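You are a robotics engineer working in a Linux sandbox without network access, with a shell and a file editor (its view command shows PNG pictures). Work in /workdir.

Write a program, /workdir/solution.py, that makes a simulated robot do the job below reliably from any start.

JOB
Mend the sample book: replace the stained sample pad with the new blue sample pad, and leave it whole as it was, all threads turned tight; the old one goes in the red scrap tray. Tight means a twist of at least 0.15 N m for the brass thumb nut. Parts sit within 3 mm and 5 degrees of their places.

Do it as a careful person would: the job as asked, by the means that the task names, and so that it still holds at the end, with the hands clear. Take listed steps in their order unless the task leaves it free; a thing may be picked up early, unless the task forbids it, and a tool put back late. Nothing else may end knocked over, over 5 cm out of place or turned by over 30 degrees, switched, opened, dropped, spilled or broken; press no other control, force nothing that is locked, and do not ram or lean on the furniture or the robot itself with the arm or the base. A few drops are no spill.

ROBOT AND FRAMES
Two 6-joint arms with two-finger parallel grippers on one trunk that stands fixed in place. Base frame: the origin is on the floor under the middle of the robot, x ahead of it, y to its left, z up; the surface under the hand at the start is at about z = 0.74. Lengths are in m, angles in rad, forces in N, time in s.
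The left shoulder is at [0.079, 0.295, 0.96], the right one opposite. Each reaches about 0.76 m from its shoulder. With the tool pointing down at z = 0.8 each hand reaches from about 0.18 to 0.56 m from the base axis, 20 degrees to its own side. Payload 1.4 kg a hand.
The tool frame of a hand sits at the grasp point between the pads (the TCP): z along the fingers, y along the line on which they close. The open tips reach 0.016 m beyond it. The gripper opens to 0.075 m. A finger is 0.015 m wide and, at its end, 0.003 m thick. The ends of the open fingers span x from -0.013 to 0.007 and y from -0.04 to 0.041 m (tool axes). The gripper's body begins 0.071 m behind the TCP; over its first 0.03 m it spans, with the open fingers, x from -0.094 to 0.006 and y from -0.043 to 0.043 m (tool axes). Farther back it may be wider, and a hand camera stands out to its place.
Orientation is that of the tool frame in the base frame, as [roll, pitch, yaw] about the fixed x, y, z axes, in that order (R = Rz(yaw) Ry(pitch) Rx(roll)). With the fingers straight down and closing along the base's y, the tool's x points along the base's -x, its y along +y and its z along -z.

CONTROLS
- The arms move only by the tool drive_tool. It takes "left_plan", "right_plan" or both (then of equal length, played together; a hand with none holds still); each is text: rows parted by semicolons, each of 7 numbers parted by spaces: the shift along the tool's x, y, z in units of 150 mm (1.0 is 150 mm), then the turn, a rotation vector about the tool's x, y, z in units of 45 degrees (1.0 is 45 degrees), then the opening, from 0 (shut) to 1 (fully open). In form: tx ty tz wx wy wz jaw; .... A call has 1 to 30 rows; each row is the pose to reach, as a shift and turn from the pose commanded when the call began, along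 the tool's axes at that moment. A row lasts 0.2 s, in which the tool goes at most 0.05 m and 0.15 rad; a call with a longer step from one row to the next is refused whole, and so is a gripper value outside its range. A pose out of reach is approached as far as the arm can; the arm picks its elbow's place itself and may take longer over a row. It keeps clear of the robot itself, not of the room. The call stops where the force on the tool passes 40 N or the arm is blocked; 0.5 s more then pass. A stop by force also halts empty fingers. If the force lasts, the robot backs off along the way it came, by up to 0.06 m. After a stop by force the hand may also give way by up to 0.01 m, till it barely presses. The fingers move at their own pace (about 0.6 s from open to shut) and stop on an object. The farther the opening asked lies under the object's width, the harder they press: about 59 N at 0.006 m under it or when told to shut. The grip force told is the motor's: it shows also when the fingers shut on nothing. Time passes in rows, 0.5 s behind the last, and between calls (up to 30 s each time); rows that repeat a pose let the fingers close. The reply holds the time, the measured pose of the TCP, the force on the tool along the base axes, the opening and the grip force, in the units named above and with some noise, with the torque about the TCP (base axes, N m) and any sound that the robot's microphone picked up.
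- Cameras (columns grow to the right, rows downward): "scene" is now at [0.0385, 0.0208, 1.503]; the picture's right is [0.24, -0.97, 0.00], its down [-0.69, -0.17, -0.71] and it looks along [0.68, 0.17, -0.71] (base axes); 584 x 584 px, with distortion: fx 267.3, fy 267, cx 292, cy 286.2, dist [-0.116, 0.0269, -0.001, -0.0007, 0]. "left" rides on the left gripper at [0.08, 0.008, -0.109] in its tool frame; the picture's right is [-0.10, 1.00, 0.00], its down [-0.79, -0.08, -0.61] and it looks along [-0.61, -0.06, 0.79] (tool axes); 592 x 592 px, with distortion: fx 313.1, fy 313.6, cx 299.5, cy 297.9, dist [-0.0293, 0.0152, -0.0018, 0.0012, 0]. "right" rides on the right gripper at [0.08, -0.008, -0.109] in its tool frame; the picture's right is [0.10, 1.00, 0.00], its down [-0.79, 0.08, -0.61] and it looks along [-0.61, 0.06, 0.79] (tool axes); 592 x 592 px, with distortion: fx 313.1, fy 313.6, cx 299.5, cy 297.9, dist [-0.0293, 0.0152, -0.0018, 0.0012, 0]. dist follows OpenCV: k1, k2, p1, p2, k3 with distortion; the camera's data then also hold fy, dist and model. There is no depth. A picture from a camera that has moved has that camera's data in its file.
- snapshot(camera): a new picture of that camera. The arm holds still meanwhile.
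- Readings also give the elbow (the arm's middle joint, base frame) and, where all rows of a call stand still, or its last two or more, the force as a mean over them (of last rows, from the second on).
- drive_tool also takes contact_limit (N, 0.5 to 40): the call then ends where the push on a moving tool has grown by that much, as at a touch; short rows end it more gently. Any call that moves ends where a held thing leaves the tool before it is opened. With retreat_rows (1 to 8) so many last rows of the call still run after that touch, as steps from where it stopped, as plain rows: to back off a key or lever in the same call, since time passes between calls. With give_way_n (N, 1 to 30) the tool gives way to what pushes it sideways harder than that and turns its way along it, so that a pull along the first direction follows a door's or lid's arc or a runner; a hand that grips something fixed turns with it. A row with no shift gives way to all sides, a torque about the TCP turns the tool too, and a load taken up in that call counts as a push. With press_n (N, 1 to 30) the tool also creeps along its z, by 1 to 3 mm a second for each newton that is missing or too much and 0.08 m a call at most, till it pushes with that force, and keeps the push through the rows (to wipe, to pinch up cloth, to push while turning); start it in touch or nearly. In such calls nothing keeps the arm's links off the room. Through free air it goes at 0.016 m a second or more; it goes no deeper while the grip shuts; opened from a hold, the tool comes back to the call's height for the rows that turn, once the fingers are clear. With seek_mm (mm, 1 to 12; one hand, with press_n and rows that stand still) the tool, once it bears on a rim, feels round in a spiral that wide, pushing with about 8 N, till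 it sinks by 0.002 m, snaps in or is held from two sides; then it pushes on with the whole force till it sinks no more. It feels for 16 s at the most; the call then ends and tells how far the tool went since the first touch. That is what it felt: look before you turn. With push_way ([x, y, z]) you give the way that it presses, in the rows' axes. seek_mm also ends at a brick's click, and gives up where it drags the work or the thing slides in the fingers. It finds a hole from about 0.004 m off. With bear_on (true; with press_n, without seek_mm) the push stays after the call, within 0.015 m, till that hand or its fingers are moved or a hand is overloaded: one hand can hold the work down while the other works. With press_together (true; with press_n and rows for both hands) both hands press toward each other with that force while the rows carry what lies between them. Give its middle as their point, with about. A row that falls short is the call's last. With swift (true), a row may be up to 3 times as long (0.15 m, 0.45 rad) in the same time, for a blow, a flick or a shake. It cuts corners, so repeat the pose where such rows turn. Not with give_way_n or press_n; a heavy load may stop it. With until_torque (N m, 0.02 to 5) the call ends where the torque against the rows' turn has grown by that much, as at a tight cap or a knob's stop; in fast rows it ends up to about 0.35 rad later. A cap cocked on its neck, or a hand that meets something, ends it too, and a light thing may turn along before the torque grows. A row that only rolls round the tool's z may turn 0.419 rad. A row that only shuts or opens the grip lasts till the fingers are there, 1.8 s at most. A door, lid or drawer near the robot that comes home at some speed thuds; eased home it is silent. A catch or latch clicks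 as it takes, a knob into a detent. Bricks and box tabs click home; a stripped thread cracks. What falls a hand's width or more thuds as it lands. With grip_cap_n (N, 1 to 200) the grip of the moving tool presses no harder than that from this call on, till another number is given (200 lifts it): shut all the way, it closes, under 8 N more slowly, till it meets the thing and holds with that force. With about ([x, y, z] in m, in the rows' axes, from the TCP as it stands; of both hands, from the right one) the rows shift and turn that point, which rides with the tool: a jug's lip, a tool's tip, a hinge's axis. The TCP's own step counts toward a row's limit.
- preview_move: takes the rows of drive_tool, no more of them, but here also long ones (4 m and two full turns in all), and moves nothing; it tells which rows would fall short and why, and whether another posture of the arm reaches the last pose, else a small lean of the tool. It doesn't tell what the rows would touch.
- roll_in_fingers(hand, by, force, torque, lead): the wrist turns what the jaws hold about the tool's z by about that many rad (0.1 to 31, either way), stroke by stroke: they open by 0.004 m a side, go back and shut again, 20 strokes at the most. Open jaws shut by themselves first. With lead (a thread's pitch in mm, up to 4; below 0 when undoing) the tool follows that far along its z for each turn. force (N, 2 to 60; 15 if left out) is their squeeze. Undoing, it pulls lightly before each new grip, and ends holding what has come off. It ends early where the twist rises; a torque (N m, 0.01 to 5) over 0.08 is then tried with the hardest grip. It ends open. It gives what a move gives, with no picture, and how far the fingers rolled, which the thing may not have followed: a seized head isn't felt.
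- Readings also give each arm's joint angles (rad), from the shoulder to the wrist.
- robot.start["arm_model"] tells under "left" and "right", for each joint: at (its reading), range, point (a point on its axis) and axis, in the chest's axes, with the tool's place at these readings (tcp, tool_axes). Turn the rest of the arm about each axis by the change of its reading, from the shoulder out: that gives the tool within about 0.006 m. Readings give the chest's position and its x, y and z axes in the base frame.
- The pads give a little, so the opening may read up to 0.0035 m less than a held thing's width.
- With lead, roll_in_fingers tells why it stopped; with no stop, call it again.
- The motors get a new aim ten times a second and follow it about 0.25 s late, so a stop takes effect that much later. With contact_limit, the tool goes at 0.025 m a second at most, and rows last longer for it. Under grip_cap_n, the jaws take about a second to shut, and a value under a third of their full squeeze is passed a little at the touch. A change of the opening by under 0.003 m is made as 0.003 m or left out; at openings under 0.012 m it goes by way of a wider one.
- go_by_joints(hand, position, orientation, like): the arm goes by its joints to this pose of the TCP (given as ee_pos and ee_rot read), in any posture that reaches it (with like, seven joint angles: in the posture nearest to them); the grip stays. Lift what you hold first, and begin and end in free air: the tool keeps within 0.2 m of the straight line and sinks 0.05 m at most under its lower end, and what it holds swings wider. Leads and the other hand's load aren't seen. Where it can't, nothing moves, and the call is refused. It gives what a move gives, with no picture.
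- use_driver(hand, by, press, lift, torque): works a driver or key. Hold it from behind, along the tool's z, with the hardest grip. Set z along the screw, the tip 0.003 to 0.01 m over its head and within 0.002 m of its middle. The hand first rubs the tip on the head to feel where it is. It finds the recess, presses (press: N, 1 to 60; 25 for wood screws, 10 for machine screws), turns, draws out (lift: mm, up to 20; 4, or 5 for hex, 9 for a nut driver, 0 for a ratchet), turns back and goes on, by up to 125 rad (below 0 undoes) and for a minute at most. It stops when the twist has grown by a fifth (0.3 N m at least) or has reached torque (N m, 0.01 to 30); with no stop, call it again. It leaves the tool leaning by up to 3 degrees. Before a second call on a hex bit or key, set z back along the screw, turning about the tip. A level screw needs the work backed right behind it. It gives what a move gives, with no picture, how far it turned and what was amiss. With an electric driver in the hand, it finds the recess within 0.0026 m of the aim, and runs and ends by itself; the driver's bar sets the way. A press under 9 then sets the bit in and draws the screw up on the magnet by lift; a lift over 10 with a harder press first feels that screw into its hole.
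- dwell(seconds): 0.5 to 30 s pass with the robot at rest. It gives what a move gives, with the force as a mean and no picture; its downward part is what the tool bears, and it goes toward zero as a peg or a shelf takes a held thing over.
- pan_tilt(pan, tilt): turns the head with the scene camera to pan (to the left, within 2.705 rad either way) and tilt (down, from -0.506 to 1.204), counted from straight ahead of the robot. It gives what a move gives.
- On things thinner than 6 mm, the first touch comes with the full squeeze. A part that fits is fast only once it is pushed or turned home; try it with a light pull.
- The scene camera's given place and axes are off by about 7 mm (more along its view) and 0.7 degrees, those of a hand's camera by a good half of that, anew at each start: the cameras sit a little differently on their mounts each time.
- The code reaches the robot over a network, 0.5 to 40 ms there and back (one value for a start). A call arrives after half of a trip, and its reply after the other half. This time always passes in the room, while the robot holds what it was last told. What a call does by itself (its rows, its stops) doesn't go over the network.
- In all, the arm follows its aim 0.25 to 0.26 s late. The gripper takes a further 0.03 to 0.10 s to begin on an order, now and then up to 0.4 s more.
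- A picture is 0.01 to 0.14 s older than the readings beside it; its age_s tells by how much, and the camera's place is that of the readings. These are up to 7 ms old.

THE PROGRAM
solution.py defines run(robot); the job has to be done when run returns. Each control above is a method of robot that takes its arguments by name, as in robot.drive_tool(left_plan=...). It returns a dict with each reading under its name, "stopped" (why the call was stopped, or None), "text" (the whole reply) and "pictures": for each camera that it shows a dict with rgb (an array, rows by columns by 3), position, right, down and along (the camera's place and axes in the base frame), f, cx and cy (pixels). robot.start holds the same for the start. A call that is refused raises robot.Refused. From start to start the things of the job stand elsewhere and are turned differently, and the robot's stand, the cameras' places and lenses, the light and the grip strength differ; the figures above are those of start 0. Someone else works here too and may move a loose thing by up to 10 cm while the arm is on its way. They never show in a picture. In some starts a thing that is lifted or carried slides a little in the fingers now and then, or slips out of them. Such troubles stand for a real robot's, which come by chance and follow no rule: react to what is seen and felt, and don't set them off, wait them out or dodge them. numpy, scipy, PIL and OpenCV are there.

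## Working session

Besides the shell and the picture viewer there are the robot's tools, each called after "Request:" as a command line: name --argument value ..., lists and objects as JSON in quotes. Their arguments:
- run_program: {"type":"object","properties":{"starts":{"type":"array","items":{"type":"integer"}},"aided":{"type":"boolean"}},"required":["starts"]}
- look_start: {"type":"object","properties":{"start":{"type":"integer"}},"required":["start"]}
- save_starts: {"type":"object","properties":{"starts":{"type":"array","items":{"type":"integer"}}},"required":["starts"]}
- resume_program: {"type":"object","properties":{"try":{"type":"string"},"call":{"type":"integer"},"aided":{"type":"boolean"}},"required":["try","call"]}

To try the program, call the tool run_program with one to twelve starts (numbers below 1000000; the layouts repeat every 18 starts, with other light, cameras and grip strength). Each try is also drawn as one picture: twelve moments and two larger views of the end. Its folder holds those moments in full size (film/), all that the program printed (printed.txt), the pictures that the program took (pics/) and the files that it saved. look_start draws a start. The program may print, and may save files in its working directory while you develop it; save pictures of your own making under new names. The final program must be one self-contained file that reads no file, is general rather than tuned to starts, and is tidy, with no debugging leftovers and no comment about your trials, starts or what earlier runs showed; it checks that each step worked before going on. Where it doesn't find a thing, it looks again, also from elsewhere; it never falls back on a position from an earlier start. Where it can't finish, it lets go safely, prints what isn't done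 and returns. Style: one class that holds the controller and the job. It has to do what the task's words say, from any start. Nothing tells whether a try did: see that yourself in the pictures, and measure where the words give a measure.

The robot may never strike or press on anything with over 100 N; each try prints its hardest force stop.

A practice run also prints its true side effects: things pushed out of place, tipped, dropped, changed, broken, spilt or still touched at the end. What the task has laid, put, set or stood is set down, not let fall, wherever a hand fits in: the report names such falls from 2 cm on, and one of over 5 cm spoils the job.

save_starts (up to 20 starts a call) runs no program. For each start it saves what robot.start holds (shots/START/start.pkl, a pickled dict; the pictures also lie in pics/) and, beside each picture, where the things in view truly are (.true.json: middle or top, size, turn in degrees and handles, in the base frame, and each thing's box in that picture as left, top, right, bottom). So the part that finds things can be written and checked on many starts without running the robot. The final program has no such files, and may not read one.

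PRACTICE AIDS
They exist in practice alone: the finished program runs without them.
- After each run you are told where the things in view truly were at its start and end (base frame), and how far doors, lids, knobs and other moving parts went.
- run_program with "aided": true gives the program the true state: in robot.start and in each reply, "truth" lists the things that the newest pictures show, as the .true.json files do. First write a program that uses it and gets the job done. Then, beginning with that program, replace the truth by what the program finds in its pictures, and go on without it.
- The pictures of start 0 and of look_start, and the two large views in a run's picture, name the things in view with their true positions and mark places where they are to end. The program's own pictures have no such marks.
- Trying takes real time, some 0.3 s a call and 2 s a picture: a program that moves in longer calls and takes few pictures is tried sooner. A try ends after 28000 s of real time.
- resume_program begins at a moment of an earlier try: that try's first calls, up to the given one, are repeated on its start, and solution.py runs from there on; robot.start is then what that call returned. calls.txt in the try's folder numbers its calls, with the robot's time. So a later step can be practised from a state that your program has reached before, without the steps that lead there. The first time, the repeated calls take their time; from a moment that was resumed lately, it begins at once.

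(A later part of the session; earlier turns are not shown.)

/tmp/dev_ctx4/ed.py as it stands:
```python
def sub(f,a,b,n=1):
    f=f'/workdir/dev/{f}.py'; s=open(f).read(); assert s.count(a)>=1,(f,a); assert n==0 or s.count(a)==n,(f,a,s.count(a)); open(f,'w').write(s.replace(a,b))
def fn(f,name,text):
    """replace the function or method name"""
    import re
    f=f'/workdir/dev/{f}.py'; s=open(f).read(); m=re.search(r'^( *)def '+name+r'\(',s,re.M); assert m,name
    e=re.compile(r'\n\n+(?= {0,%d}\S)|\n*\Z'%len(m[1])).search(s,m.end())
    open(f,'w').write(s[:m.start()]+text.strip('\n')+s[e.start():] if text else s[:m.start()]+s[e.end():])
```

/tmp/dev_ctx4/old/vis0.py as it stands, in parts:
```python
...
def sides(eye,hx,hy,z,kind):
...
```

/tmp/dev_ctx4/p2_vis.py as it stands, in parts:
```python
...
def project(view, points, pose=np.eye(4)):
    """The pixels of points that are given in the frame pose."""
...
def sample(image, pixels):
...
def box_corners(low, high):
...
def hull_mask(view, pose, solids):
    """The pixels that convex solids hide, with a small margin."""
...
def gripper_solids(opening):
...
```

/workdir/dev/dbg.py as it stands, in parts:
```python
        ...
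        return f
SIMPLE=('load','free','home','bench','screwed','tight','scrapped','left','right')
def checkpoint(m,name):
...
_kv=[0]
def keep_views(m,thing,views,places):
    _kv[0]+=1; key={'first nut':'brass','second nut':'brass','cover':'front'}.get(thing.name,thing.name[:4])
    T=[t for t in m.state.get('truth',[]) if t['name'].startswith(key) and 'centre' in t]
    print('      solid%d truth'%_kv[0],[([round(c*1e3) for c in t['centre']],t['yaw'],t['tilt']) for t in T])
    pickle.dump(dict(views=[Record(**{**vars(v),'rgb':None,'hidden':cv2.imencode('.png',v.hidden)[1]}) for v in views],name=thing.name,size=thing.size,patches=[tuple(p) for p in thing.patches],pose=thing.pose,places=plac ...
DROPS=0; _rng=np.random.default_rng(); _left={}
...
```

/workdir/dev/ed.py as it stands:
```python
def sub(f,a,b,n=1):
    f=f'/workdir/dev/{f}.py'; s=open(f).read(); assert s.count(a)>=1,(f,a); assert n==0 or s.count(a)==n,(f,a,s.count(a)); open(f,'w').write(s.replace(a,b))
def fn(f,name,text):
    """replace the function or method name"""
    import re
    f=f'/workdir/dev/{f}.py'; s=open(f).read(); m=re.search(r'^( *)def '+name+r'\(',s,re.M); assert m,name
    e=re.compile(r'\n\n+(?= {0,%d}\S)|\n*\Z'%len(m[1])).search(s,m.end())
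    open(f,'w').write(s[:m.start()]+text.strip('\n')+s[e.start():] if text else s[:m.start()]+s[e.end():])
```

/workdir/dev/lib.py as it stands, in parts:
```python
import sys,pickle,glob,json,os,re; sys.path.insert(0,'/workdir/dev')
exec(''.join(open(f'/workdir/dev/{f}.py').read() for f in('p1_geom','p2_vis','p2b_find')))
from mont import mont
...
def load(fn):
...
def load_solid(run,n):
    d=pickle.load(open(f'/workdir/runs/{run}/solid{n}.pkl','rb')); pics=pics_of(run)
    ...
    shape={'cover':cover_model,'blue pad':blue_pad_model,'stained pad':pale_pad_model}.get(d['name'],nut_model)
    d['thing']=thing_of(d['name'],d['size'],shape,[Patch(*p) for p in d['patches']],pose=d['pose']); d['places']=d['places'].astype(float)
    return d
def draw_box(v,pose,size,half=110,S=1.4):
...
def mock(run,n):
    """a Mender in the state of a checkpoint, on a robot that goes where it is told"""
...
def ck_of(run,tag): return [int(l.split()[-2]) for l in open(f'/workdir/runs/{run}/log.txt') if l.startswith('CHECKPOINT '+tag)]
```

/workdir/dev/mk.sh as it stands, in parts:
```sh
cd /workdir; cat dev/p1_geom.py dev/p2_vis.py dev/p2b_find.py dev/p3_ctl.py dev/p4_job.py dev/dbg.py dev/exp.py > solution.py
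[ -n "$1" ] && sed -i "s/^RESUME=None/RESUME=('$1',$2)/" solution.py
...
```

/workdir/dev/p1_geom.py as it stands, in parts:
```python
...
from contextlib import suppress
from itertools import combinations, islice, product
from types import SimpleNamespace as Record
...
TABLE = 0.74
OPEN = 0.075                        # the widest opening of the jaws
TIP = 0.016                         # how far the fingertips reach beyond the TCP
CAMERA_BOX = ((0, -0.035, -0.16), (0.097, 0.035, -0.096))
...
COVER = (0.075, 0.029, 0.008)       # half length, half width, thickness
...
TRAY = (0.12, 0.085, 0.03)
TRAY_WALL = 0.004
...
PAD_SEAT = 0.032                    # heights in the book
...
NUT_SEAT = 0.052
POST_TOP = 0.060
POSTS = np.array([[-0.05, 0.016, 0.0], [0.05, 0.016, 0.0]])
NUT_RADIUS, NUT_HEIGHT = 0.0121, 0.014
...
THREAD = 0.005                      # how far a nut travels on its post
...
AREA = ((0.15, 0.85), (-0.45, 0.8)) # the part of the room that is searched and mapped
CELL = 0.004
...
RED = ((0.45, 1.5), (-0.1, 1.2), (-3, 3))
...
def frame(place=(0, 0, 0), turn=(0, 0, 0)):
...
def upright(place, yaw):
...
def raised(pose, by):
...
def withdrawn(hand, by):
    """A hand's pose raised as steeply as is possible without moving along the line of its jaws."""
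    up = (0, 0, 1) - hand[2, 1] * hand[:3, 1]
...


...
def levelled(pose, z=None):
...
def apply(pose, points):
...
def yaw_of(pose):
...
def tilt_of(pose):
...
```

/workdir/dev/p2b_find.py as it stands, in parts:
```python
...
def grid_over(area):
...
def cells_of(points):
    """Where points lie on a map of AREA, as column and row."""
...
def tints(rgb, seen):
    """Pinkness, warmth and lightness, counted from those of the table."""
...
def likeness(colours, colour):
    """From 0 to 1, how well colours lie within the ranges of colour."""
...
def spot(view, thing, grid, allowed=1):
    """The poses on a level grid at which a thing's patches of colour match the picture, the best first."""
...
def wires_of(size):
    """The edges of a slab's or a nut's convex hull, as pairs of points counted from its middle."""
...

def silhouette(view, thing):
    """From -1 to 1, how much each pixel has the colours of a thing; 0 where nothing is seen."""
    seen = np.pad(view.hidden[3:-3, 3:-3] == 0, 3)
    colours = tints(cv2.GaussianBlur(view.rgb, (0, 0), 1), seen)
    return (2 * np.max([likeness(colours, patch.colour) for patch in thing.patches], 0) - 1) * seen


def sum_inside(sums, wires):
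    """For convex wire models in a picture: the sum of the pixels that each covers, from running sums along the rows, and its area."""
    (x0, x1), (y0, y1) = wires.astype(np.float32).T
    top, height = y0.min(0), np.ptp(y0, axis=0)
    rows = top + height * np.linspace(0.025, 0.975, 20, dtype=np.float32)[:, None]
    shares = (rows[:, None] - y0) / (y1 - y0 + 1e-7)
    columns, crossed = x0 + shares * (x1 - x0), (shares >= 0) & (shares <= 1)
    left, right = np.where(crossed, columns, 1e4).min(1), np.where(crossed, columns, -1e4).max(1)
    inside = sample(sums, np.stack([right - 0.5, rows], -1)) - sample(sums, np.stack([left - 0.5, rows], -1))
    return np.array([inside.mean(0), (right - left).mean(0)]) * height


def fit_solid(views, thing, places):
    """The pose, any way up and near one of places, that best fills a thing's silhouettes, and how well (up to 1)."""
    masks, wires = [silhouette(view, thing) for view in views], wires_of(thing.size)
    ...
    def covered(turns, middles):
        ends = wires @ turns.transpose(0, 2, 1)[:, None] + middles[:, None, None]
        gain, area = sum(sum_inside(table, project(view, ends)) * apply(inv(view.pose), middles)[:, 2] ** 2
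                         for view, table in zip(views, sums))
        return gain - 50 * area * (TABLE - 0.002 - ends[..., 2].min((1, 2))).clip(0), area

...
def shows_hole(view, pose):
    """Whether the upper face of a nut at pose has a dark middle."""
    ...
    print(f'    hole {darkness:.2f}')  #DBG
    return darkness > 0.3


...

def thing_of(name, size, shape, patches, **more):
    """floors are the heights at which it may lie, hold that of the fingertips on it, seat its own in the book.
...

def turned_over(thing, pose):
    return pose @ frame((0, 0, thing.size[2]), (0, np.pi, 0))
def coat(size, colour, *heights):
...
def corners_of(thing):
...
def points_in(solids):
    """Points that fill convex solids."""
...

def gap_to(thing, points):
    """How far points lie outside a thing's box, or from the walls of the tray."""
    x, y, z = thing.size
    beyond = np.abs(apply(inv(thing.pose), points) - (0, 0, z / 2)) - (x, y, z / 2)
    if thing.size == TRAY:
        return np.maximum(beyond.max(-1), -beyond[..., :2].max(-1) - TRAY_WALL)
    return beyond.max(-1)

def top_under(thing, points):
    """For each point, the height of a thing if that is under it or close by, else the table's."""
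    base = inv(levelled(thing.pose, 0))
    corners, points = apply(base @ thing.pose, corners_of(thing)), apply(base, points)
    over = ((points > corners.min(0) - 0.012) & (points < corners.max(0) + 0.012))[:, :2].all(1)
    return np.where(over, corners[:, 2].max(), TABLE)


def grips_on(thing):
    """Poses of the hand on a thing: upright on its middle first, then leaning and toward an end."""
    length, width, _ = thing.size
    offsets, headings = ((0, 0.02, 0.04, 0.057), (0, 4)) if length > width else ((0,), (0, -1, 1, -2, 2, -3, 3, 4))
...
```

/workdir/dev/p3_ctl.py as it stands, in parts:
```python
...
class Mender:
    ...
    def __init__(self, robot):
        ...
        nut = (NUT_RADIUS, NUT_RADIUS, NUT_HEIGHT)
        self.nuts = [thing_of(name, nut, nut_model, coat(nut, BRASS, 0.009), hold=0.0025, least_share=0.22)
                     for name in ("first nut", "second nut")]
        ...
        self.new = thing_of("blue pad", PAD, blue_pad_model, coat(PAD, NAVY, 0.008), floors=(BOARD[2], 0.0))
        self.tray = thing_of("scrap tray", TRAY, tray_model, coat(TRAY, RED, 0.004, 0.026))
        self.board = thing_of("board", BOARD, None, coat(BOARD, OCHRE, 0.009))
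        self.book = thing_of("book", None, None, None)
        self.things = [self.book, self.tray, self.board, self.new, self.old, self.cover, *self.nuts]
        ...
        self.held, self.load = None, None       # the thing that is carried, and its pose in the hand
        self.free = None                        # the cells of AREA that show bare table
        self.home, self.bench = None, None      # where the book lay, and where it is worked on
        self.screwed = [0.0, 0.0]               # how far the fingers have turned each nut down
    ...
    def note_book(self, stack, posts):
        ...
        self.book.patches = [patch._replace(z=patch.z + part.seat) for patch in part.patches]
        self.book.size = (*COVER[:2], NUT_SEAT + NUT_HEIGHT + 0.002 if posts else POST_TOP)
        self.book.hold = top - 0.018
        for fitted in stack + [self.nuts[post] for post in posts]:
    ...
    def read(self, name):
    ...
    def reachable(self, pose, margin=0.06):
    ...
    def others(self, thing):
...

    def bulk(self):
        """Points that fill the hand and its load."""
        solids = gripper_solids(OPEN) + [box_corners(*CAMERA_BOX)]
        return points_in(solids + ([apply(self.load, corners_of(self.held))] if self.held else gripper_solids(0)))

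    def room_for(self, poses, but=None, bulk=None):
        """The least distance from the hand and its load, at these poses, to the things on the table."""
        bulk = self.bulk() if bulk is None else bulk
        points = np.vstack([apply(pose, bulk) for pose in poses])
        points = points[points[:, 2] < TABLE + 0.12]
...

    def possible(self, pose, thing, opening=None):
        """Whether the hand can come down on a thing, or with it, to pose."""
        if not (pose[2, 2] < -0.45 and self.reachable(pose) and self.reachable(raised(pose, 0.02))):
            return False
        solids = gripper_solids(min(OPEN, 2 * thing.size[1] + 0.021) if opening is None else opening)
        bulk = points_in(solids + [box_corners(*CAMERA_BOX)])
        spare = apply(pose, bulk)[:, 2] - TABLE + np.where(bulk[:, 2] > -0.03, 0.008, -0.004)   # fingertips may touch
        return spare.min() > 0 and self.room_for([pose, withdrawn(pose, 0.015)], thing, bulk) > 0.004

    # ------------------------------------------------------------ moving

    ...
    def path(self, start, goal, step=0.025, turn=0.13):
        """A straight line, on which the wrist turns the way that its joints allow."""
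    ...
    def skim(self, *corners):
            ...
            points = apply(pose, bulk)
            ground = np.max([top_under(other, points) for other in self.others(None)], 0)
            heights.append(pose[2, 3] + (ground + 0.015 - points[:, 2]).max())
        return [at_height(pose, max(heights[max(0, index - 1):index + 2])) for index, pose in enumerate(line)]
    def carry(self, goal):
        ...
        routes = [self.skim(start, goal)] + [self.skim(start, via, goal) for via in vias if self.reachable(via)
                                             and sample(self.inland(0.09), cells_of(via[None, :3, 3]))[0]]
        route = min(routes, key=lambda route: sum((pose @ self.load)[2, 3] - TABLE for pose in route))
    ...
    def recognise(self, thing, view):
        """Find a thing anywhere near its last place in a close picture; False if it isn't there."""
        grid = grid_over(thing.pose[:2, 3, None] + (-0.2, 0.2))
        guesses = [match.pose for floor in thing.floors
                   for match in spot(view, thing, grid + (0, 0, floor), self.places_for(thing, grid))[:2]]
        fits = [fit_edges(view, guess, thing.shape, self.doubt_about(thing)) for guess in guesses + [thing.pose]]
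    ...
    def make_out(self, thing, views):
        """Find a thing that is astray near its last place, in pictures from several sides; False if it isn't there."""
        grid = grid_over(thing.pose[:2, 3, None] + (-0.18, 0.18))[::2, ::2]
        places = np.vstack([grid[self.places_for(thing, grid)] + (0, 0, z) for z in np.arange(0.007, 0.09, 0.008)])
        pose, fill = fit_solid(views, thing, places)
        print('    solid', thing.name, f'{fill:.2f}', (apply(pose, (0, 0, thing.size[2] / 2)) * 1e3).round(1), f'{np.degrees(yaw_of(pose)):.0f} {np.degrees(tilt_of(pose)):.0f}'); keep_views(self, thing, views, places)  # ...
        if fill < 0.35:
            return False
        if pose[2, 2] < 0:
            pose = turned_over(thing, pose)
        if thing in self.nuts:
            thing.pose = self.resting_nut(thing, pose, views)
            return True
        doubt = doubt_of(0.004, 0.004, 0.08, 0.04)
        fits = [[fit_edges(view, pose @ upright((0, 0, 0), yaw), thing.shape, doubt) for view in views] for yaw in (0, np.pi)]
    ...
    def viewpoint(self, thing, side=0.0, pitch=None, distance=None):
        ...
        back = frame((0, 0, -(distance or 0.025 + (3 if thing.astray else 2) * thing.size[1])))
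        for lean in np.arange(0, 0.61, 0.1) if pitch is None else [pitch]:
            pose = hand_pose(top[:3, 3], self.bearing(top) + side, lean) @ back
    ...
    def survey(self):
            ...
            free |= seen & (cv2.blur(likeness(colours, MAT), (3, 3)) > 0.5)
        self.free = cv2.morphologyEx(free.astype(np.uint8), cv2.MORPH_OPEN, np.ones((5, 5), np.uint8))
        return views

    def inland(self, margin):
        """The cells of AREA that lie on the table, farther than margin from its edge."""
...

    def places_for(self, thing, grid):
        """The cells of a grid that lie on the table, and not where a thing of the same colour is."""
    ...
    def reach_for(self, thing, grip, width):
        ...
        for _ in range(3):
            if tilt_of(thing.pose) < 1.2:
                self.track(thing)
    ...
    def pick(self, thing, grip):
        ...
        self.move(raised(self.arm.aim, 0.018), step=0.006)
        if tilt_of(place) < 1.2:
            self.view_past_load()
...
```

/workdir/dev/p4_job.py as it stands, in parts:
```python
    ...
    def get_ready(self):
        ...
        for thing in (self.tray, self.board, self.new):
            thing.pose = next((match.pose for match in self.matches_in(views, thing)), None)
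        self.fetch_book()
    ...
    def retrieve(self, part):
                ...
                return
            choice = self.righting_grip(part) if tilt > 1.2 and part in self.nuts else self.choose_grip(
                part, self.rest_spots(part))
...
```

```bash
cd /workdir/dev; cat > /tmp/e1.py <<'E'
from ed import *
sub('p2b_find','''        gain, area = sum(sum_inside(table, project(view, ends)) for view, table in zip(views, sums))
''','''        gain, area = sum(sum_inside(table, project(view, ends)) * apply(inv(view.pose), middles)[:, 2] ** 2
                         for view, table in zip(views, sums))
''')
E
PYTHONPATH=. python3 /tmp/e1.py; cd ..; OMP_NUM_THREADS=1 python3 dev/solids.py 028_start63:1,2,3,4,5,6,7,9,11,12,14,16,17,18,23 028_start64:3,4,5 028_start68:1,2,3 028_start69:1,2 028_start70:2 028_start71:1,2 028_start73:1 028_start76:1,2,3,4 028_start78:1,2
```

```text
63  1 second  fill 0.43 err [-183.5   28.5    1.3] tilt 33/0 off 56 2.2s
63  2 second  fill 0.63 err [-0.2  1.9  7. ] tilt 124/0 off 106 2.2s
63  3 second  fill 0.85 err [-0.9  0.1  0.7] tilt 33/0 off 8 2.1s
63  4 first n fill 0.89 err [0.4 0.2 1.3] tilt 19/0 off 32 2.1s
63  5 cover   fill 0.88 err [  3.7  -0.9 -10.5] tilt 11/0 off 33 0.8s
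63  6 cover   fill 0.92 err [-0.2  0.3 -1.5] tilt 179/0 off 1 0.8s
63  7 stained fill 0.93 err [-0.5  0.6 -0.9] tilt 1/0 off 65 0.8s
63  9 stained fill 0.78 err [2.2 1.4 2.2] tilt 1/0 off 56 0.7s
63 11 blue pa fill 0.96 err [ 1.1  0.8 -1.3] tilt 10/7 off 32 0.7s
63 12 blue pa fill 0.96 err [-1.6 -3.2  4.7] tilt 1/0 off 4 0.7s
63 14 cover   fill 0.84 err [ 0.3  1.5 -1.8] tilt 180/0 off 49 0.7s
63 16 first n fill 0.56 err [-0.  -0.3  0.3] tilt 14/180 off 78 2.1s
63 17 first n fill 0.86 err [-0.8  0.3 -2. ] tilt 0/180 off 1 2.2s
63 18 first n fill 0.89 err [-0.8  2.6 -0.5] tilt 86/90 off 6 2.2s
63 23 first n fill 0.89 err [-1.1  0.4 -0.1] tilt 94/90 off 2 2.3s
64  3 cover   fill 0.94 err [ 3.8 -0.5 -8.4] tilt 176/0 off 30 0.8s
64  4 stained fill 0.96 err [  3.6  -0.4 -13.4] tilt 169/36 off 26 0.7s
64  5 stained fill 0.93 err [ -0.    0.1 -11. ] tilt 9/0 off 25 0.7s
68  1 second  fill 0.34 err [-127.    19.3  -48.8] tilt 140/0 off 60 2.2s
68  2 second  fill 0.61 err [ 0.1  1.9 -2. ] tilt 53/0 off 119 2.1s
68  3 second  fill 0.89 err [0.2 0.2 1.6] tilt 19/0 off 4 2.1s
69  1 second  fill 0.87 err [ 0.5 -0.4  0.8] tilt 57/51 off 35 2.2s
69  2 second  fill 0.90 err [ 0.7 -0.5  0.9] tilt 52/51 off 1 2.2s
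70  2 second  fill 0.95 err [1.1 2.4 3.3] tilt 5/0 off 9 2.3s
71  1 second  fill 0.36 err [-203.8   40.8  -47.8] tilt 52/0 off 45 2.1s
71  2 second  fill 0.74 err [-1.   0.4  1.1] tilt 28/0 off 95 2.2s
73  1 second  fill 0.85 err [ 2.4 -0.3 -0.3] tilt 55/51 off 21 2.3s
76  1 second  fill 0.38 err [-148.4   75.4  -51.3] tilt 34/0 off 76 2.2s
76  2 second  fill 0.45 err [-150.    45.4  -51.5] tilt 29/0 off 114 2.1s
76  3 second  fill 0.51 err [-90.5  60.6   1.9] tilt 153/180 off 83 2.1s
76  4 second  fill 0.80 err [-1.1  0.5 -1.5] tilt 4/180 off 2 2.1s
78  1 second  fill 0.67 err [-1.   0.1  0. ] tilt 21/180 off 26 2.1s
78  2 second  fill 0.82 err [-1.  -0.  -0.1] tilt 17/180 off 1 2.2s
```

```bash
cd /workdir; cat > /tmp/n1.py <<'E'
import sys; sys.path.insert(0,'dev')
from lib import *
rows=[]
for run,n in [('028_start63',1),('028_start71',1),('028_start63',12)]:
    d=load_solid(run,n); ims=[]
    for v in d['views']:
        m=silhouette(v,d['thing'])
        im=np.ascontiguousarray((255*(v.rgb/255)**.8).astype(np.uint8))
        cv2.drawContours(im,cv2.findContours((m>0).astype(np.uint8),cv2.RETR_LIST,cv2.CHAIN_APPROX_NONE)[0],-1,(255,0,255),1)
        ims+=[cv2.resize(im,None,fx=.6,fy=.6,interpolation=cv2.INTER_AREA)]
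    rows.append(np.hstack(ims))
cv2.imwrite('/tmp/a.png',np.vstack(rows)[...,::-1])
E
python3 /tmp/n1.py
```

```text
(no output)
```

View /tmp/a.png

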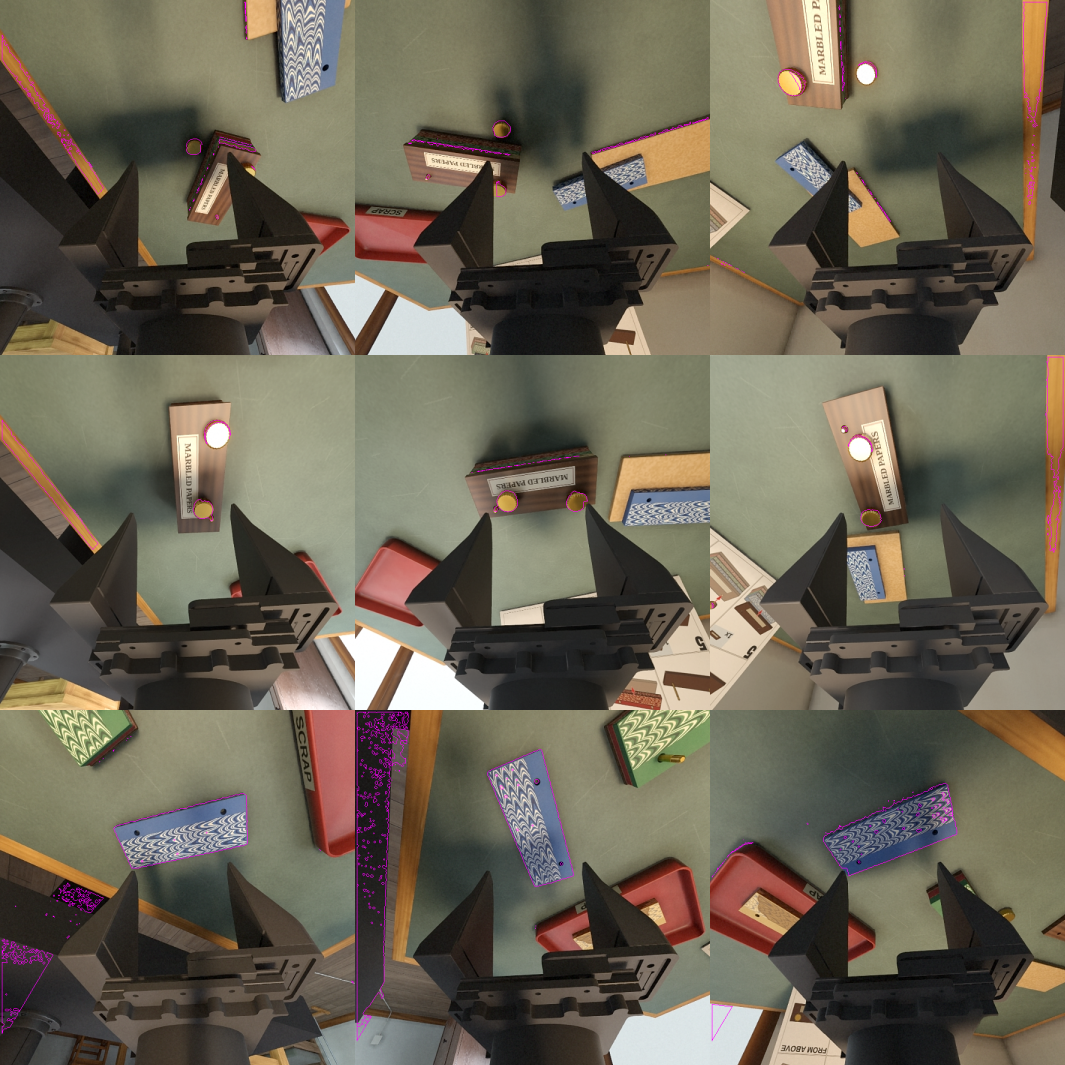

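```bash
cd /workdir/dev; cat > /tmp/e1.py <<'E'
from ed import *
fn('p2b_find','silhouette','''
def silhouette(view, thing):
    """1 where the picture has the colours of a thing or is enclosed by them, 0 where nothing is seen, else -1."""
    seen = np.pad(view.hidden[3:-3, 3:-3] == 0, 3) & (view.rgb.min(-1) < 235)
    colours = tints(cv2.GaussianBlur(view.rgb, (0, 0), 1), seen)
    like = np.max([likeness(colours, patch.colour) for patch in thing.patches], 0) * seen > 0.6
    outlines = cv2.findContours(like.astype(np.uint8), cv2.RETR_EXTERNAL, cv2.CHAIN_APPROX_SIMPLE)[0]
    return cv2.drawContours(-seen.astype(np.float32), outlines, -1, 1, cv2.FILLED)


def sum_inside(sums, wires):
    """The sum and the number of the pixels that convex wire models cover, from running sums along the rows."""
    (x0, x1), (y0, y1) = wires.astype(np.float32).T
    top, height = y0.min(0), np.ptp(y0, axis=0)
    rows = top + height * np.linspace(0.025, 0.975, 20, dtype=np.float32)[:, None]
    shares = (rows[:, None] - y0) / (y1 - y0 + 1e-7)
    columns, crossed = x0 + shares * (x1 - x0), (shares >= 0) & (shares <= 1)
    left, right = np.where(crossed, columns, 1e4).min(1), np.where(crossed, columns, -1e4).max(1)
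    inside = sample(sums, np.stack([right - 0.5, rows], -1)) - sample(sums, np.stack([left - 0.5, rows], -1))
    return np.array([inside.mean(0), (right - left).mean(0)]) * height
''')
s=open('p2b_find.py').read(); i=s.rindex('def sum_inside'); j=s.index('def fit_solid'); open('p2b_find.py','w').write(s[:i]+s[j:])
fn('p2b_find','fit_solid','''
def fit_solid(views, thing, allowed):
    """The pose, any way up and at an allowed place, that best fills a thing's silhouettes, and how well (up to 1)."""
    masks, wires = [silhouette(view, thing) for view in views], wires_of(thing.size)
    sums = [mask.cumsum(1) for mask in masks]

    def covered(turns, middles):
        ends = wires @ turns.transpose(0, 2, 1)[:, None] + middles[:, None, None]
        gain, area = sum(sum_inside(table, project(view, ends)).clip(0) for view, table in zip(views, sums))
        return gain * allowed(middles) - 50 * area * (TABLE - 0.002 - ends[..., 2].min((1, 2))).clip(0), area + 1

    grid = grid_over(thing.pose[:2, 3, None] + (-0.18, 0.18))[::2, ::2]
    places = np.vstack([grid[allowed(grid + (0, 0, z))] + (0, 0, z) for z in np.arange(0.007, 0.09, 0.008)] + [grid[0]])
    odds = np.exp(4 * sum(sample(cv2.blur(mask, (9, 9)), project(view, places[:, None]))[:, 0].clip(0)
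                          for view, mask in zip(views, masks)), dtype=float)
    chance, count = np.random.default_rng(0), 128
    middles = places[chance.choice(len(places), count, p=odds / odds.sum())]
    turns = Rotation.from_euler("xyz", chance.uniform(-1, 1, (count, 3)) * (np.pi, 0.3, np.pi)).as_matrix()
    gains = covered(turns, middles)[0]
    for beat, scale in enumerate(np.geomspace(0.01, 0.0002, 210)):
        sway, step = chance.normal(0, scale, (2, count, 3))
        tried = (turns @ Rotation.from_rotvec(sway / np.take(thing.size, (1, 0, 0))).as_matrix(), middles + step / 2)
        gain = covered(*tried)[0]
        better = gain > gains
        turns[better], middles[better], gains[better] = tried[0][better], tried[1][better], gain[better]
        if beat > 100 and beat % 15 == 14:
            fittest = np.tile(np.argsort(-gains)[:count // 2], 2)
            turns, middles, gains = turns[fittest], middles[fittest], gains[fittest]
    pose = frame(middles[0], Rotation.from_matrix(turns[0]).as_rotvec()) @ frame((0, 0, -thing.size[2] / 2))
    return pose, gains[0] / covered(turns[:1], middles[:1])[1][0]
''')
# boxes
fn('p2b_find','thing_of','''
def block(x, y, z, place=(0, 0, 0)):
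    """A box that stands on place, as its middle and its half sides."""
    return np.add(place, (0, 0, z / 2)), np.array([x, y, z / 2])


def thing_of(name, size, shape, patches, **more):
    """floors are the heights at which it may lie, hold that of the fingertips on it, seat its own in the book.

    Its blocks are what the hand keeps clear of. A thing is astray when it may have fallen,
    and so may lie anywhere and any way up.
    """
    usual = dict(pose=None, astray=False, floors=(0.0,), hold=0.001, seat=PAD_SEAT, least_share=0.4, blocks=[block(*size)])
    return Record(name=name, size=size, shape=shape, patches=patches, **{**usual, **more})


def tray_walls():
    (x, y, z), half = TRAY, TRAY_WALL / 2
    return [wall for side in (1, -1) for wall in (block(half, y, z, (side * (x - half), 0, 0)),
                                                  block(x, half, z, (0, side * (y - half), 0)))]
''')
fn('p2b_find','gap_to','''
def gap_to(thing, points):
    """How far points lie outside a thing."""
    points = apply(inv(thing.pose), points)
    return np.min([(np.abs(points - middle) - half).max(-1) for middle, half in thing.blocks], 0)
''')
fn('p2b_find','top_under','''
def top_under(thing, points):
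    """For each point, the height of a thing if that is under it or close by, else the table's."""
    base = inv(levelled(thing.pose, 0))
    points, tops = apply(base, points), []
    for middle, half in thing.blocks:
        corners = apply(base @ thing.pose, box_corners(middle - half, middle + half))
        over = ((points > corners.min(0) - 0.012) & (points < corners.max(0) + 0.012))[:, :2].all(1)
        tops.append(np.where(over, corners[:, 2].max(), TABLE))
    return np.max(tops, 0)
''')
sub('p3_ctl','coat(TRAY, RED, 0.004, 0.026))','coat(TRAY, RED, 0.004, 0.026), blocks=tray_walls())')
sub('p3_ctl','thing_of("book", None, None, None)','thing_of("book", (*COVER[:2], NUT_SEAT + THREAD + NUT_HEIGHT), None, None)')
sub('p3_ctl','''        self.book.size = (*COVER[:2], NUT_SEAT + NUT_HEIGHT + 0.002 if posts else POST_TOP)
''','''        self.book.blocks = [block(*COVER[:2], top)] + [
            block(NUT_RADIUS, NUT_RADIUS, self.book.size[2], place) if post in posts else block(0.004, 0.004, POST_TOP, place)
            for post, place in enumerate(POSTS)]
''')
fn('p3_ctl','possible','''
    def possible(self, pose, thing, opening=None):
        """Whether the hand can come down on a thing, or with it, to pose."""
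        if not (pose[2, 2] < -0.45 and self.reachable(pose) and self.reachable(raised(pose, 0.02))):
            return False
        bulk = hand_bulk(min(OPEN, 2 * thing.size[1] + 0.021) if opening is None else opening)
        bulk = bulk.clip(None, (1, 1, TIP - 0.01))      # the fingertips may touch what lies beneath
        return (apply(pose, bulk)[:, 2].min() > TABLE + 0.001
                and self.room_for([pose, withdrawn(pose, 0.015)], thing, bulk) > 0.003)
''')
fn('p3_ctl','bulk','''
    def bulk(self):
        """Points that fill the hand and its load."""
        between = points_in([apply(self.load, corners_of(self.held))]) if self.held else hand_bulk(0)
        return np.vstack([hand_bulk(OPEN), between])

    def ground(self, points):
        return np.max([top_under(other, points) for other in self.others(None)], 0)
''')
sub('p3_ctl','''            ground = np.max([top_under(other, points) for other in self.others(None)], 0)
            heights.append(pose[2, 3] + (ground + 0.015 - points[:, 2]).max())''','''            heights.append(pose[2, 3] + (self.ground(points) + 0.015 - points[:, 2]).max())''')
sub('p2b_find','def gap_to(thing','''@cache
def hand_bulk(opening):
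    return points_in(gripper_solids(opening) + [box_corners(*CAMERA_BOX)])


def gap_to(thing''')
sub('p1_geom','from itertools import','from functools import cache\nfrom itertools import')
fn('p3_ctl','places_for','''
    def twins(self, thing):
        """The corners of the other things that have a thing's colours."""
        if thing not in self.nuts:
            return [apply(self.board.pose, corners_of(self.board))] if thing is self.old and self.board.pose is not None else []
        poses = [nut.pose for nut in self.nuts if nut in self.others(thing)]
        poses += [self.book.pose @ frame(POSTS[post] + (0, 0, NUT_SEAT + THREAD / 2)) for post in self.posts]
        return [apply(pose, corners_of(thing)) for pose in poses]

    def places_for(self, thing, points):
        """Which points lie over the table, and not where a thing of the same colours is."""
        allowed = sample(self.inland(0.006), cells_of(points)) > 0
        for corners in self.twins(thing):
            taken = cv2.fillConvexPoly(0 * self.free, cv2.convexHull(np.rint(cells_of(corners)).astype(np.int32)), 1)
            allowed &= (sample(taken, cells_of(points)) == 0) | (points[..., 2] > corners[:, 2].max())
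        return allowed
''')
sub('p3_ctl','''        grid = grid_over(thing.pose[:2, 3, None] + (-0.18, 0.18))[::2, ::2]
        places = np.vstack([grid[self.places_for(thing, grid)] + (0, 0, z) for z in np.arange(0.007, 0.09, 0.008)])
        pose, fill = fit_solid(views, thing, places)
''','''        pose, fill = fit_solid([self.without_twins(view, thing) for view in views], thing,
                               lambda points: self.places_for(thing, points))
''')
sub('p3_ctl','keep_views(self, thing, views, places)','keep_views(self, thing, views)')
sub('p3_ctl','if fill < 0.35:','if fill < 0.42:')
sub('p3_ctl','    def places_for(self','''    def without_twins(self, view, thing):
        twins = [corners for corners in self.twins(thing) if apply(inv(view.pose), corners)[:, 2].min() > 0.03]
        return Record(**{**vars(view), "hidden": view.hidden | hull_mask(view, np.eye(4), twins)})

    def places_for(self''')
sub('dbg','def keep_views(m,thing,views,places):','def keep_views(m,thing,views):')
sub('dbg',"places=places.astype(np.float32)","free=m.free,twins=m.twins(thing)")
E
PYTHONPATH=. python3 /tmp/e1.py; python3 --version; grep -n "places_for" p*.py
```

```text
Python 3.13.15
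p3_ctl.py:282:                   for match in spot(view, thing, grid + (0, 0, floor), self.places_for(thing, grid))[:2]]
p3_ctl.py:298:                               lambda points: self.places_for(thing, points))
p3_ctl.py:384:    def places_for(self, thing, points):
p3_ctl.py:394:        matches = [match for view in views for match in spot(view, thing, grid, self.places_for(thing, grid))]
```

```bash
cd /workdir/dev; cat > /tmp/e1.py <<'E'
from ed import *
fn('p3_ctl','twins','')
fn('p3_ctl','places_for','')
fn('p3_ctl','without_twins','''
    def without_twins(self, view, thing):
        """A view in which the other things that have a thing's colours count as hidden."""
        twins = [(self.board, self.board.pose)] if thing is self.old else []
        if thing in self.nuts:
            twins = [(nut, self.book.pose @ frame(POSTS[post] + (0, 0, NUT_SEAT + 0.001)) if post in self.posts else nut.pose)
                     for post, nut in enumerate(self.nuts) if nut is not thing]
        solids = [apply(pose, corners_of(twin)) for twin, pose in twins if pose is not None]
        solids = [corners for corners in solids if apply(inv(view.pose), corners)[:, 2].min() > 0.02]
        return Record(**{**vars(view), "hidden": view.hidden | hull_mask(view, np.eye(4), solids)})
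''')
fn('p3_ctl','inland','''
    def over_table(self, points, margin=0.006):
        return sample(self.inland, cells_of(points)) > margin
''')
sub('p3_ctl','''np.ones((5, 5), np.uint8))
        return views''','''np.ones((5, 5), np.uint8))
        table = cv2.fillConvexPoly(self.free.copy(), cv2.convexHull(cv2.findNonZero(self.free)), 1)
        self.inland = cv2.distanceTransform(table, cv2.DIST_L2, 5) * CELL
        return views''')
sub('p3_ctl','''        self.free = None                        # the cells of AREA that show bare table
''','''        self.free, self.inland = None, None     # maps of AREA: the bare table, and the distance to its edge
''')
sub('p3_ctl','sample(self.inland(0.09), cells_of(via[None, :3, 3]))[0]]','self.over_table(via[None, :3, 3], 0.09)[0]]')
sub('p3_ctl','''        grid = grid_over(thing.pose[:2, 3, None] + (-0.2, 0.2))
        guesses = [match.pose for floor in thing.floors
                   for match in spot(view, thing, grid + (0, 0, floor), self.places_for(thing, grid))[:2]]''','''        grid = grid_over(thing.pose[:2, 3, None] + (-0.2, 0.2))
        guesses = [match.pose for floor in thing.floors for match in self.matches_in([view], thing, grid, floor)[:2]]''')
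fn('p3_ctl','matches_in','''
    def matches_in(self, views, thing, grid=None, floor=None):
        grid = (grid_over(AREA) if grid is None else grid) + (0, 0, thing.floors[0] if floor is None else floor)
        matches = [match for view in views for match in spot(self.without_twins(view, thing), thing, grid, self.over_table(grid))]
        return sorted(matches, key=lambda match: -match.score)
''')
sub('p3_ctl','''thing,
                               lambda points: self.places_for(thing, points))''','thing, self.over_table)')
sub('p2b_find','''    places = np.vstack([grid[allowed(grid + (0, 0, z))] + (0, 0, z) for z in np.arange(0.007, 0.09, 0.008)] + [grid[0]])
''','''    places = np.vstack([grid[allowed(grid)] + (0, 0, z) for z in np.arange(0.007, 0.09, 0.008)] + [thing.pose[:3, 3]])
''')
sub('dbg',"free=m.free,twins=m.twins(thing)","inland=m.inland")
sub('dbg',"for v in views],name","for v in [m.without_twins(v,thing) for v in views]],name")
sub('dbg',"SIMPLE=('load','free',","SIMPLE=('load','free','inland',")
sub('lib',"; d['places']=d['places'].astype(float)\n","""
    if 'inland' not in d:
        free=pickle.load(open(sorted(glob.glob(f'/workdir/runs/{run}/ck_*.pkl'))[0],'rb'))['simple']['free']
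        d['inland']=cv2.distanceTransform(cv2.fillConvexPoly(free.copy(),cv2.convexHull(cv2.findNonZero(free)),1),cv2.DIST_L2,5)*CELL
    d['places']=lambda p:sample(d['inland'],cells_of(p))>.006
""")
E
PYTHONPATH=. python3 /tmp/e1.py; cd ..; OMP_NUM_THREADS=1 python3 dev/solids.py 028_start63:1,2,3,4,5,7,9,12,14,16,18 028_start64:3,4,5 028_start68:1,2,3 028_start69:1 028_start70:2 028_start71:1,2 028_start72:1 028_start75:1 028_start76:1,2,3,4 028_start78:1,2
```

```text
63  1 second  fill 0.31 err [-142.    18.3   76. ] tilt 59/0 off 56 2.4s
63  2 second  fill 0.83 err [1.6 0.3 5.3] tilt 150/0 off 38 2.4s
63  3 second  fill 0.72 err [-1.8 -0.1  5.2] tilt 30/0 off 60 2.5s
63  4 first n fill 0.89 err [0.3 0.1 1.9] tilt 18/0 off 32 2.4s
63  5 cover   fill 0.95 err [-0.2 -0.8  2.4] tilt 176/0 off 33 0.9s
63  7 stained fill 0.95 err [0.4 0.3 3.5] tilt 7/0 off 65 0.8s
63  9 stained fill 0.81 err [2.1 1.3 2.4] tilt 178/0 off 56 0.8s
63 12 blue pa fill 0.97 err [-1.3 -2.7  6.9] tilt 177/0 off 4 0.8s
63 14 cover   fill 0.91 err [0.7 1.5 0.3] tilt 177/0 off 49 0.8s
63 16 first n fill 0.91 err [-0.1 -0.2  0.5] tilt 17/180 off 78 2.4s
63 18 first n fill 0.88 err [-1.1  2.5  0.5] tilt 87/90 off 6 2.4s
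64  3 cover   fill 0.96 err [ 1.  -0.5  3.2] tilt 178/0 off 30 0.9s
64  4 stained fill 0.97 err [ 0.8  0.2 -0.8] tilt 148/36 off 26 0.8s
64  5 stained fill 0.96 err [-0.9  0.2  0.7] tilt 171/0 off 25 0.8s
68  1 second  fill 0.89 err [0.3 1.2 4.8] tilt 154/0 off 22 2.5s
68  2 second  fill 0.54 err [-0.2  1.9 -1.7] tilt 56/0 off 119 2.5s
68  3 second  fill 0.88 err [-0.5 -0.1  3. ] tilt 15/0 off 36 2.4s
69  1 second  fill 0.88 err [0.4 0.  1.8] tilt 59/51 off 35 2.5s
70  2 second  fill 0.94 err [ 1.  -0.4  0.2] tilt 6/0 off 1 2.4s
71  1 second  fill 0.47 err [-0.5  1.3  4.3] tilt 32/0 off 45 2.5s
71  2 second  fill 0.75 err [-1.9  0.1  3.1] tilt 152/0 off 95 2.4s
72  1 second  fill 0.50 err [1.  0.9 1.7] tilt 159/0 off 53 2.4s
75  1 second  fill 0.79 err [ 0.8 -0.7  1.7] tilt 139/0 off 70 2.5s
76  1 second  fill 0.71 err [ 0.  -1.5  1. ] tilt 95/90 off 44 2.4s
76  2 second  fill 0.79 err [-0.4 -1.7  1. ] tilt 98/90 off 7 2.5s
76  3 second  fill 0.88 err [-1.7 -0.7 -0. ] tilt 169/180 off 83 2.4s
76  4 second  fill 0.87 err [-1.3  0.4  0.1] tilt 168/180 off 2 2.4s
78  1 second  fill 0.87 err [-1.1  0.5  1.5] tilt 23/180 off 26 2.4s
78  2 second  fill 0.85 err [-1.1 -0.   0.3] tilt 18/180 off 1 2.5s
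```

```bash
cd /workdir/dev; cat > /tmp/e1.py <<'E'
from ed import *
sub('p2b_find','''        gain, area = sum(sum_inside(table, project(view, ends)).clip(0) for view, table in zip(views, sums))
        return gain * allowed(middles) - 50 * area * (TABLE - 0.002 - ends[..., 2].min((1, 2))).clip(0), area + 1
''','''        gains, areas = np.stack([sum_inside(table, project(view, ends)).clip(0) for view, table in zip(views, sums)], 1)
        gain, area = np.minimum(gains, 3 * np.median(gains, 0)).sum(0), areas.sum(0) + 1    # one view alone proves nothing
        return gain * allowed(middles) - 50 * area * (TABLE - 0.002 - ends[..., 2].min((1, 2))).clip(0), area
''')
sub('p3_ctl','''        for lean in np.arange(0, 0.61, 0.1) if pitch is None else [pitch]:''','''        for lean in [0.3, 0.2] * thing.astray + [0, 0.1, 0.2, 0.3, 0.4, 0.5, 0.6] if pitch is None else [pitch]:''')
fn('p3_ctl','resting_nut','')
sub('p3_ctl','''        if pose[2, 2] < 0:
            pose = turned_over(thing, pose)
        if thing in self.nuts:
            thing.pose = self.resting_nut(thing, pose, views)
            return True
''','''        if thing in self.nuts:
            thing.pose = resting_nut(pose, views)
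            return True
        if pose[2, 2] < 0:
            pose = pose @ frame((0, 0, thing.size[2]), (0, np.pi, 0))
''')
fn('p2b_find','turned_over','')
sub('p2b_find','''    return darkness > 0.3
''','''    return darkness > 0.4


def resting_nut(pose, views):
    """A nut's pose with its y axis level; if it is anywhere near flat, then quite flat and the way up that it shows."""
    middle, (x, y, z) = apply(pose, (0, 0, NUT_HEIGHT / 2)), pose[:3, 2]
    foot = frame((0, 0, -NUT_HEIGHT / 2))
    tilt = np.arccos(z) if abs(z) < 0.78 else np.pi * (sum(shows_hole(view, frame(middle) @ foot) for view in views) > 1)
    return upright(middle, np.arctan2(y, x)) @ frame(turn=(0, tilt, 0)) @ foot
''')
sub('p3_ctl','if tilt_of(thing.pose) < 1.2:','if tilt_of(thing.pose) < thing.most_tilt:')
sub('p3_ctl','if tilt_of(place) < 1.2:','if tilt_of(place) < thing.most_tilt:')
sub('p3_ctl','hold=0.0025, least_share=0.22)','hold=0.0025, least_share=0.22, most_tilt=0.5)')
sub('p2b_find','least_share=0.4, blocks=[block(*size)])','least_share=0.4, most_tilt=1.2,\n                 blocks=[block(*size)])')
sub('p4_job','if tilt > 1.2 and part in self.nuts','if tilt > part.most_tilt and part in self.nuts')
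E
PYTHONPATH=. python3 /tmp/e1.py; cd ..; cat > /tmp/t.py <<'E'
import sys; sys.path.insert(0,'dev')
from lib import *
m=mock('028_start63',ck_of('028_start63','scrap')[0])
for a in (m.left,m.right): print(a.limits.T,a.zero,a.base,a.upper,a.fore,a.link,a.wrist)
E
python3 /tmp/t.py; grep -h "would meet" runs/02[2-8]*/log.txt | sed 's/.*\(left\|right\) hand.*would meet \([a-z\x27 ]*\).*/\1 \2/' | sort | uniq -c; grep -c "would meet" runs/02[2-8]*/log.txt | grep -v ":0"
```

```text
[[-2.583 -1.536  0.035 -1.536  0.035 -2.059]
 [ 3.019  2.059  3.054  1.536  3.107  2.059]] [-0.     0.     0.24  -0.24   1.571 -0.   ] [0.06 0.3  0.96] 0.2639926324729536 0.25223181797703476 0.07402377477962184 [-0.044  0.    -0.166]
[[-3.019 -1.536  0.035 -1.536 -3.107 -2.059]
 [ 2.583  2.059  3.054  1.536 -0.035  2.059]] [ 0.    -0.     0.241 -0.241 -1.571  0.   ] [ 0.06 -0.3   0.96] 0.26394561939914807 0.25226248234725673 0.07406797104856688 [-0.044  0.    -0.166]
      2 right the other arm
      6 right the robot's body
runs/028_start63/log.txt:8
```

```bash
cd /workdir; awk '$1==601||$1==602||$1==636||$1==659||$1==683||$1==684{print $1,$8,$9,$10,$11,$12,$13}' runs/028_start63/lag.txt; for r in runs/027_*; do awk -v r=$r 'BEGIN{a=9;b=-9}{if($8<a)a=$8;if($8>b)b=$8}END{print r,a,b}' $r/lag.txt; done
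```

```text
601.0 -1.20568 0.99168 1.18782 0.89618 -1.56141 1.71362
602.0 -1.20587 0.99169 1.18822 0.89577 -1.56142 1.71343
636.0 -1.21376 1.03553 1.10141 0.95961 -1.56355 1.68864
659.0 -1.21012 1.03627 1.10046 0.95902 -1.56969 1.70658
684.0 -1.10485 0.94146 1.01803 0.96981 -1.46533 0.25605
runs/027_start54 -0.9022 0.85818
runs/027_start55 -1.15934 0.80245
runs/027_start56 -0.89254 0.91356
runs/027_start57 -0.84085 0.94668
runs/027_start58 -0.9211 0.91385
runs/027_start59 -0.92186 0.94864
runs/027_start60 -0.89421 0.80915
runs/027_start61 -0.91784 0.81885
runs/027_start62 -0.75637 0.94999
runs/027_start65 -0.92195 0.92028
runs/027_start66 -0.89094 0.84797
runs/027_start67 -0.82674 0.88012
```

```bash
cd /workdir; cat > /tmp/t.py <<'E'
import sys; sys.path.insert(0,'dev')
from lib import *
for r in sorted(glob.glob('runs/02[2-8]_*')):
    r=os.path.basename(r)
    try: n=ck_of(r,'scrap')[0]; d=pickle.load(open(f'runs/{r}/ck_{n}.pkl','rb'))
    except Exception as e: continue
    P=d['poses']; print(r,int(r.split('start')[1])%18,*[f"{k}({p[0,3]:.2f},{p[1,3]:.2f},{np.degrees(yaw_of(p)):.0f})" for k,p in zip('book tray board new old cover n1 n2'.split(),P) if p is not None and k!='board'])
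E
python3 /tmp/t.py
```

```text
023_start1 1 book(0.38,0.15,-121) tray(0.56,-0.09,-80) new(0.61,0.29,128) old(0.34,-0.03,-0) cover(0.37,0.42,0) n1(0.39,0.35,-0) n2(0.33,0.35,-90)
023_start10 10 book(0.39,0.20,-107) tray(0.47,-0.06,80) new(0.59,0.51,-112) old(0.32,-0.01,90) cover(0.38,0.43,-0) n1(0.39,0.36,-0) n2(0.33,0.35,90)
023_start9 9 book(0.37,0.10,-122) tray(0.49,-0.16,-128) new(0.49,0.29,96) old(0.29,-0.06,-45) cover(0.33,0.49,89) n1(0.38,0.33,-0) n2(0.33,0.36,-0)
024_start9 9 book(0.37,0.10,-122) tray(0.49,-0.16,-128) new(0.49,0.29,96) old(0.29,-0.06,-45) cover(0.33,0.49,89) n1(0.38,0.33,-0) n2(0.33,0.36,-0)
025_start9 9 book(0.37,0.10,-122) tray(0.49,-0.16,-128) new(0.49,0.29,96) old(0.29,-0.06,-45) cover(0.33,0.49,89) n1(0.38,0.33,-0) n2(0.33,0.36,-0)
027_start54 0 book(0.38,0.19,-106) tray(0.55,-0.13,96) new(0.62,0.44,112) old(0.34,-0.02,-45) cover(0.34,0.48,-45) n1(0.39,0.35,-0) n2(0.33,0.35,-0)
027_start55 1 book(0.37,0.16,-110) tray(0.56,-0.09,-80) new(0.60,0.30,-56) old(0.30,0.14,-102) cover(0.38,0.42,0) n1(0.39,0.35,-90) n2(0.33,0.35,0)
027_start56 2 book(0.36,0.15,-112) tray(0.53,-0.13,104) new(0.59,0.33,-168) old(0.33,-0.04,-45) cover(0.38,0.43,-0) n1(0.39,0.36,-90) n2(0.33,0.35,90)
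027_start57 3 book(0.37,0.18,-106) tray(0.61,-0.09,152) new(0.64,0.46,0) old(0.34,-0.04,-90) cover(0.39,0.43,0) n1(0.39,0.35,-90) n2(0.33,0.35,-0)
027_start58 4 book(0.38,0.20,-105) tray(0.62,0.01,-80) new(0.68,0.60,152) old(0.34,-0.02,-90) cover(0.39,0.43,0) n1(0.39,0.35,-0) n2(0.33,0.35,-0)
027_start59 5 book(0.39,0.20,-103) tray(0.48,-0.06,-104) new(0.56,0.52,48) old(0.32,-0.02,-90) cover(0.33,0.50,90) n1(0.44,0.45,0) n2(0.33,0.37,90)
027_start60 6 book(0.37,0.17,-106) tray(0.62,-0.08,88) new(0.64,0.44,-8) old(0.37,-0.03,-45) cover(0.39,0.43,0) n1(0.39,0.35,-0) n2(0.33,0.35,-0)
027_start61 7 book(0.37,0.18,-108) tray(0.53,-0.19,56) new(0.54,0.33,96) old(0.34,-0.02,-45) cover(0.34,0.48,-45) n1(0.39,0.36,-90) n2(0.33,0.35,-0)
027_start62 8 book(0.36,0.15,-110) tray(0.58,-0.18,120) new(0.66,0.25,88) old(0.38,-0.06,-135) cover(0.39,0.43,-0) n1(0.39,0.35,-90) n2(0.33,0.35,0)
027_start65 11 book(0.38,0.20,-104) tray(0.48,-0.05,96) new(0.52,0.40,152) old(0.33,-0.03,-90) cover(0.32,0.50,89) n1(0.39,0.35,134) n2(0.33,0.37,90)
027_start66 12 book(0.39,0.19,-104) tray(0.55,-0.12,88) new(0.60,0.37,88) old(0.34,-0.02,-46) cover(0.41,0.43,-90) n1(0.33,0.41,45) n2(0.34,0.35,45)
027_start67 13 book(0.36,0.15,-112) tray(0.62,-0.19,-64) new(0.64,0.42,-176) old(0.37,-0.05,-45) cover(0.39,0.43,1) n1(0.39,0.36,-90) n2(0.33,0.35,-0)
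028_start63 9 book(0.37,0.10,-119) tray(0.49,-0.14,64) new(0.49,0.29,96) old(0.30,0.14,-101) cover(0.33,0.35,-90) n1(0.41,0.23,0) n2(0.35,0.17,0)
```

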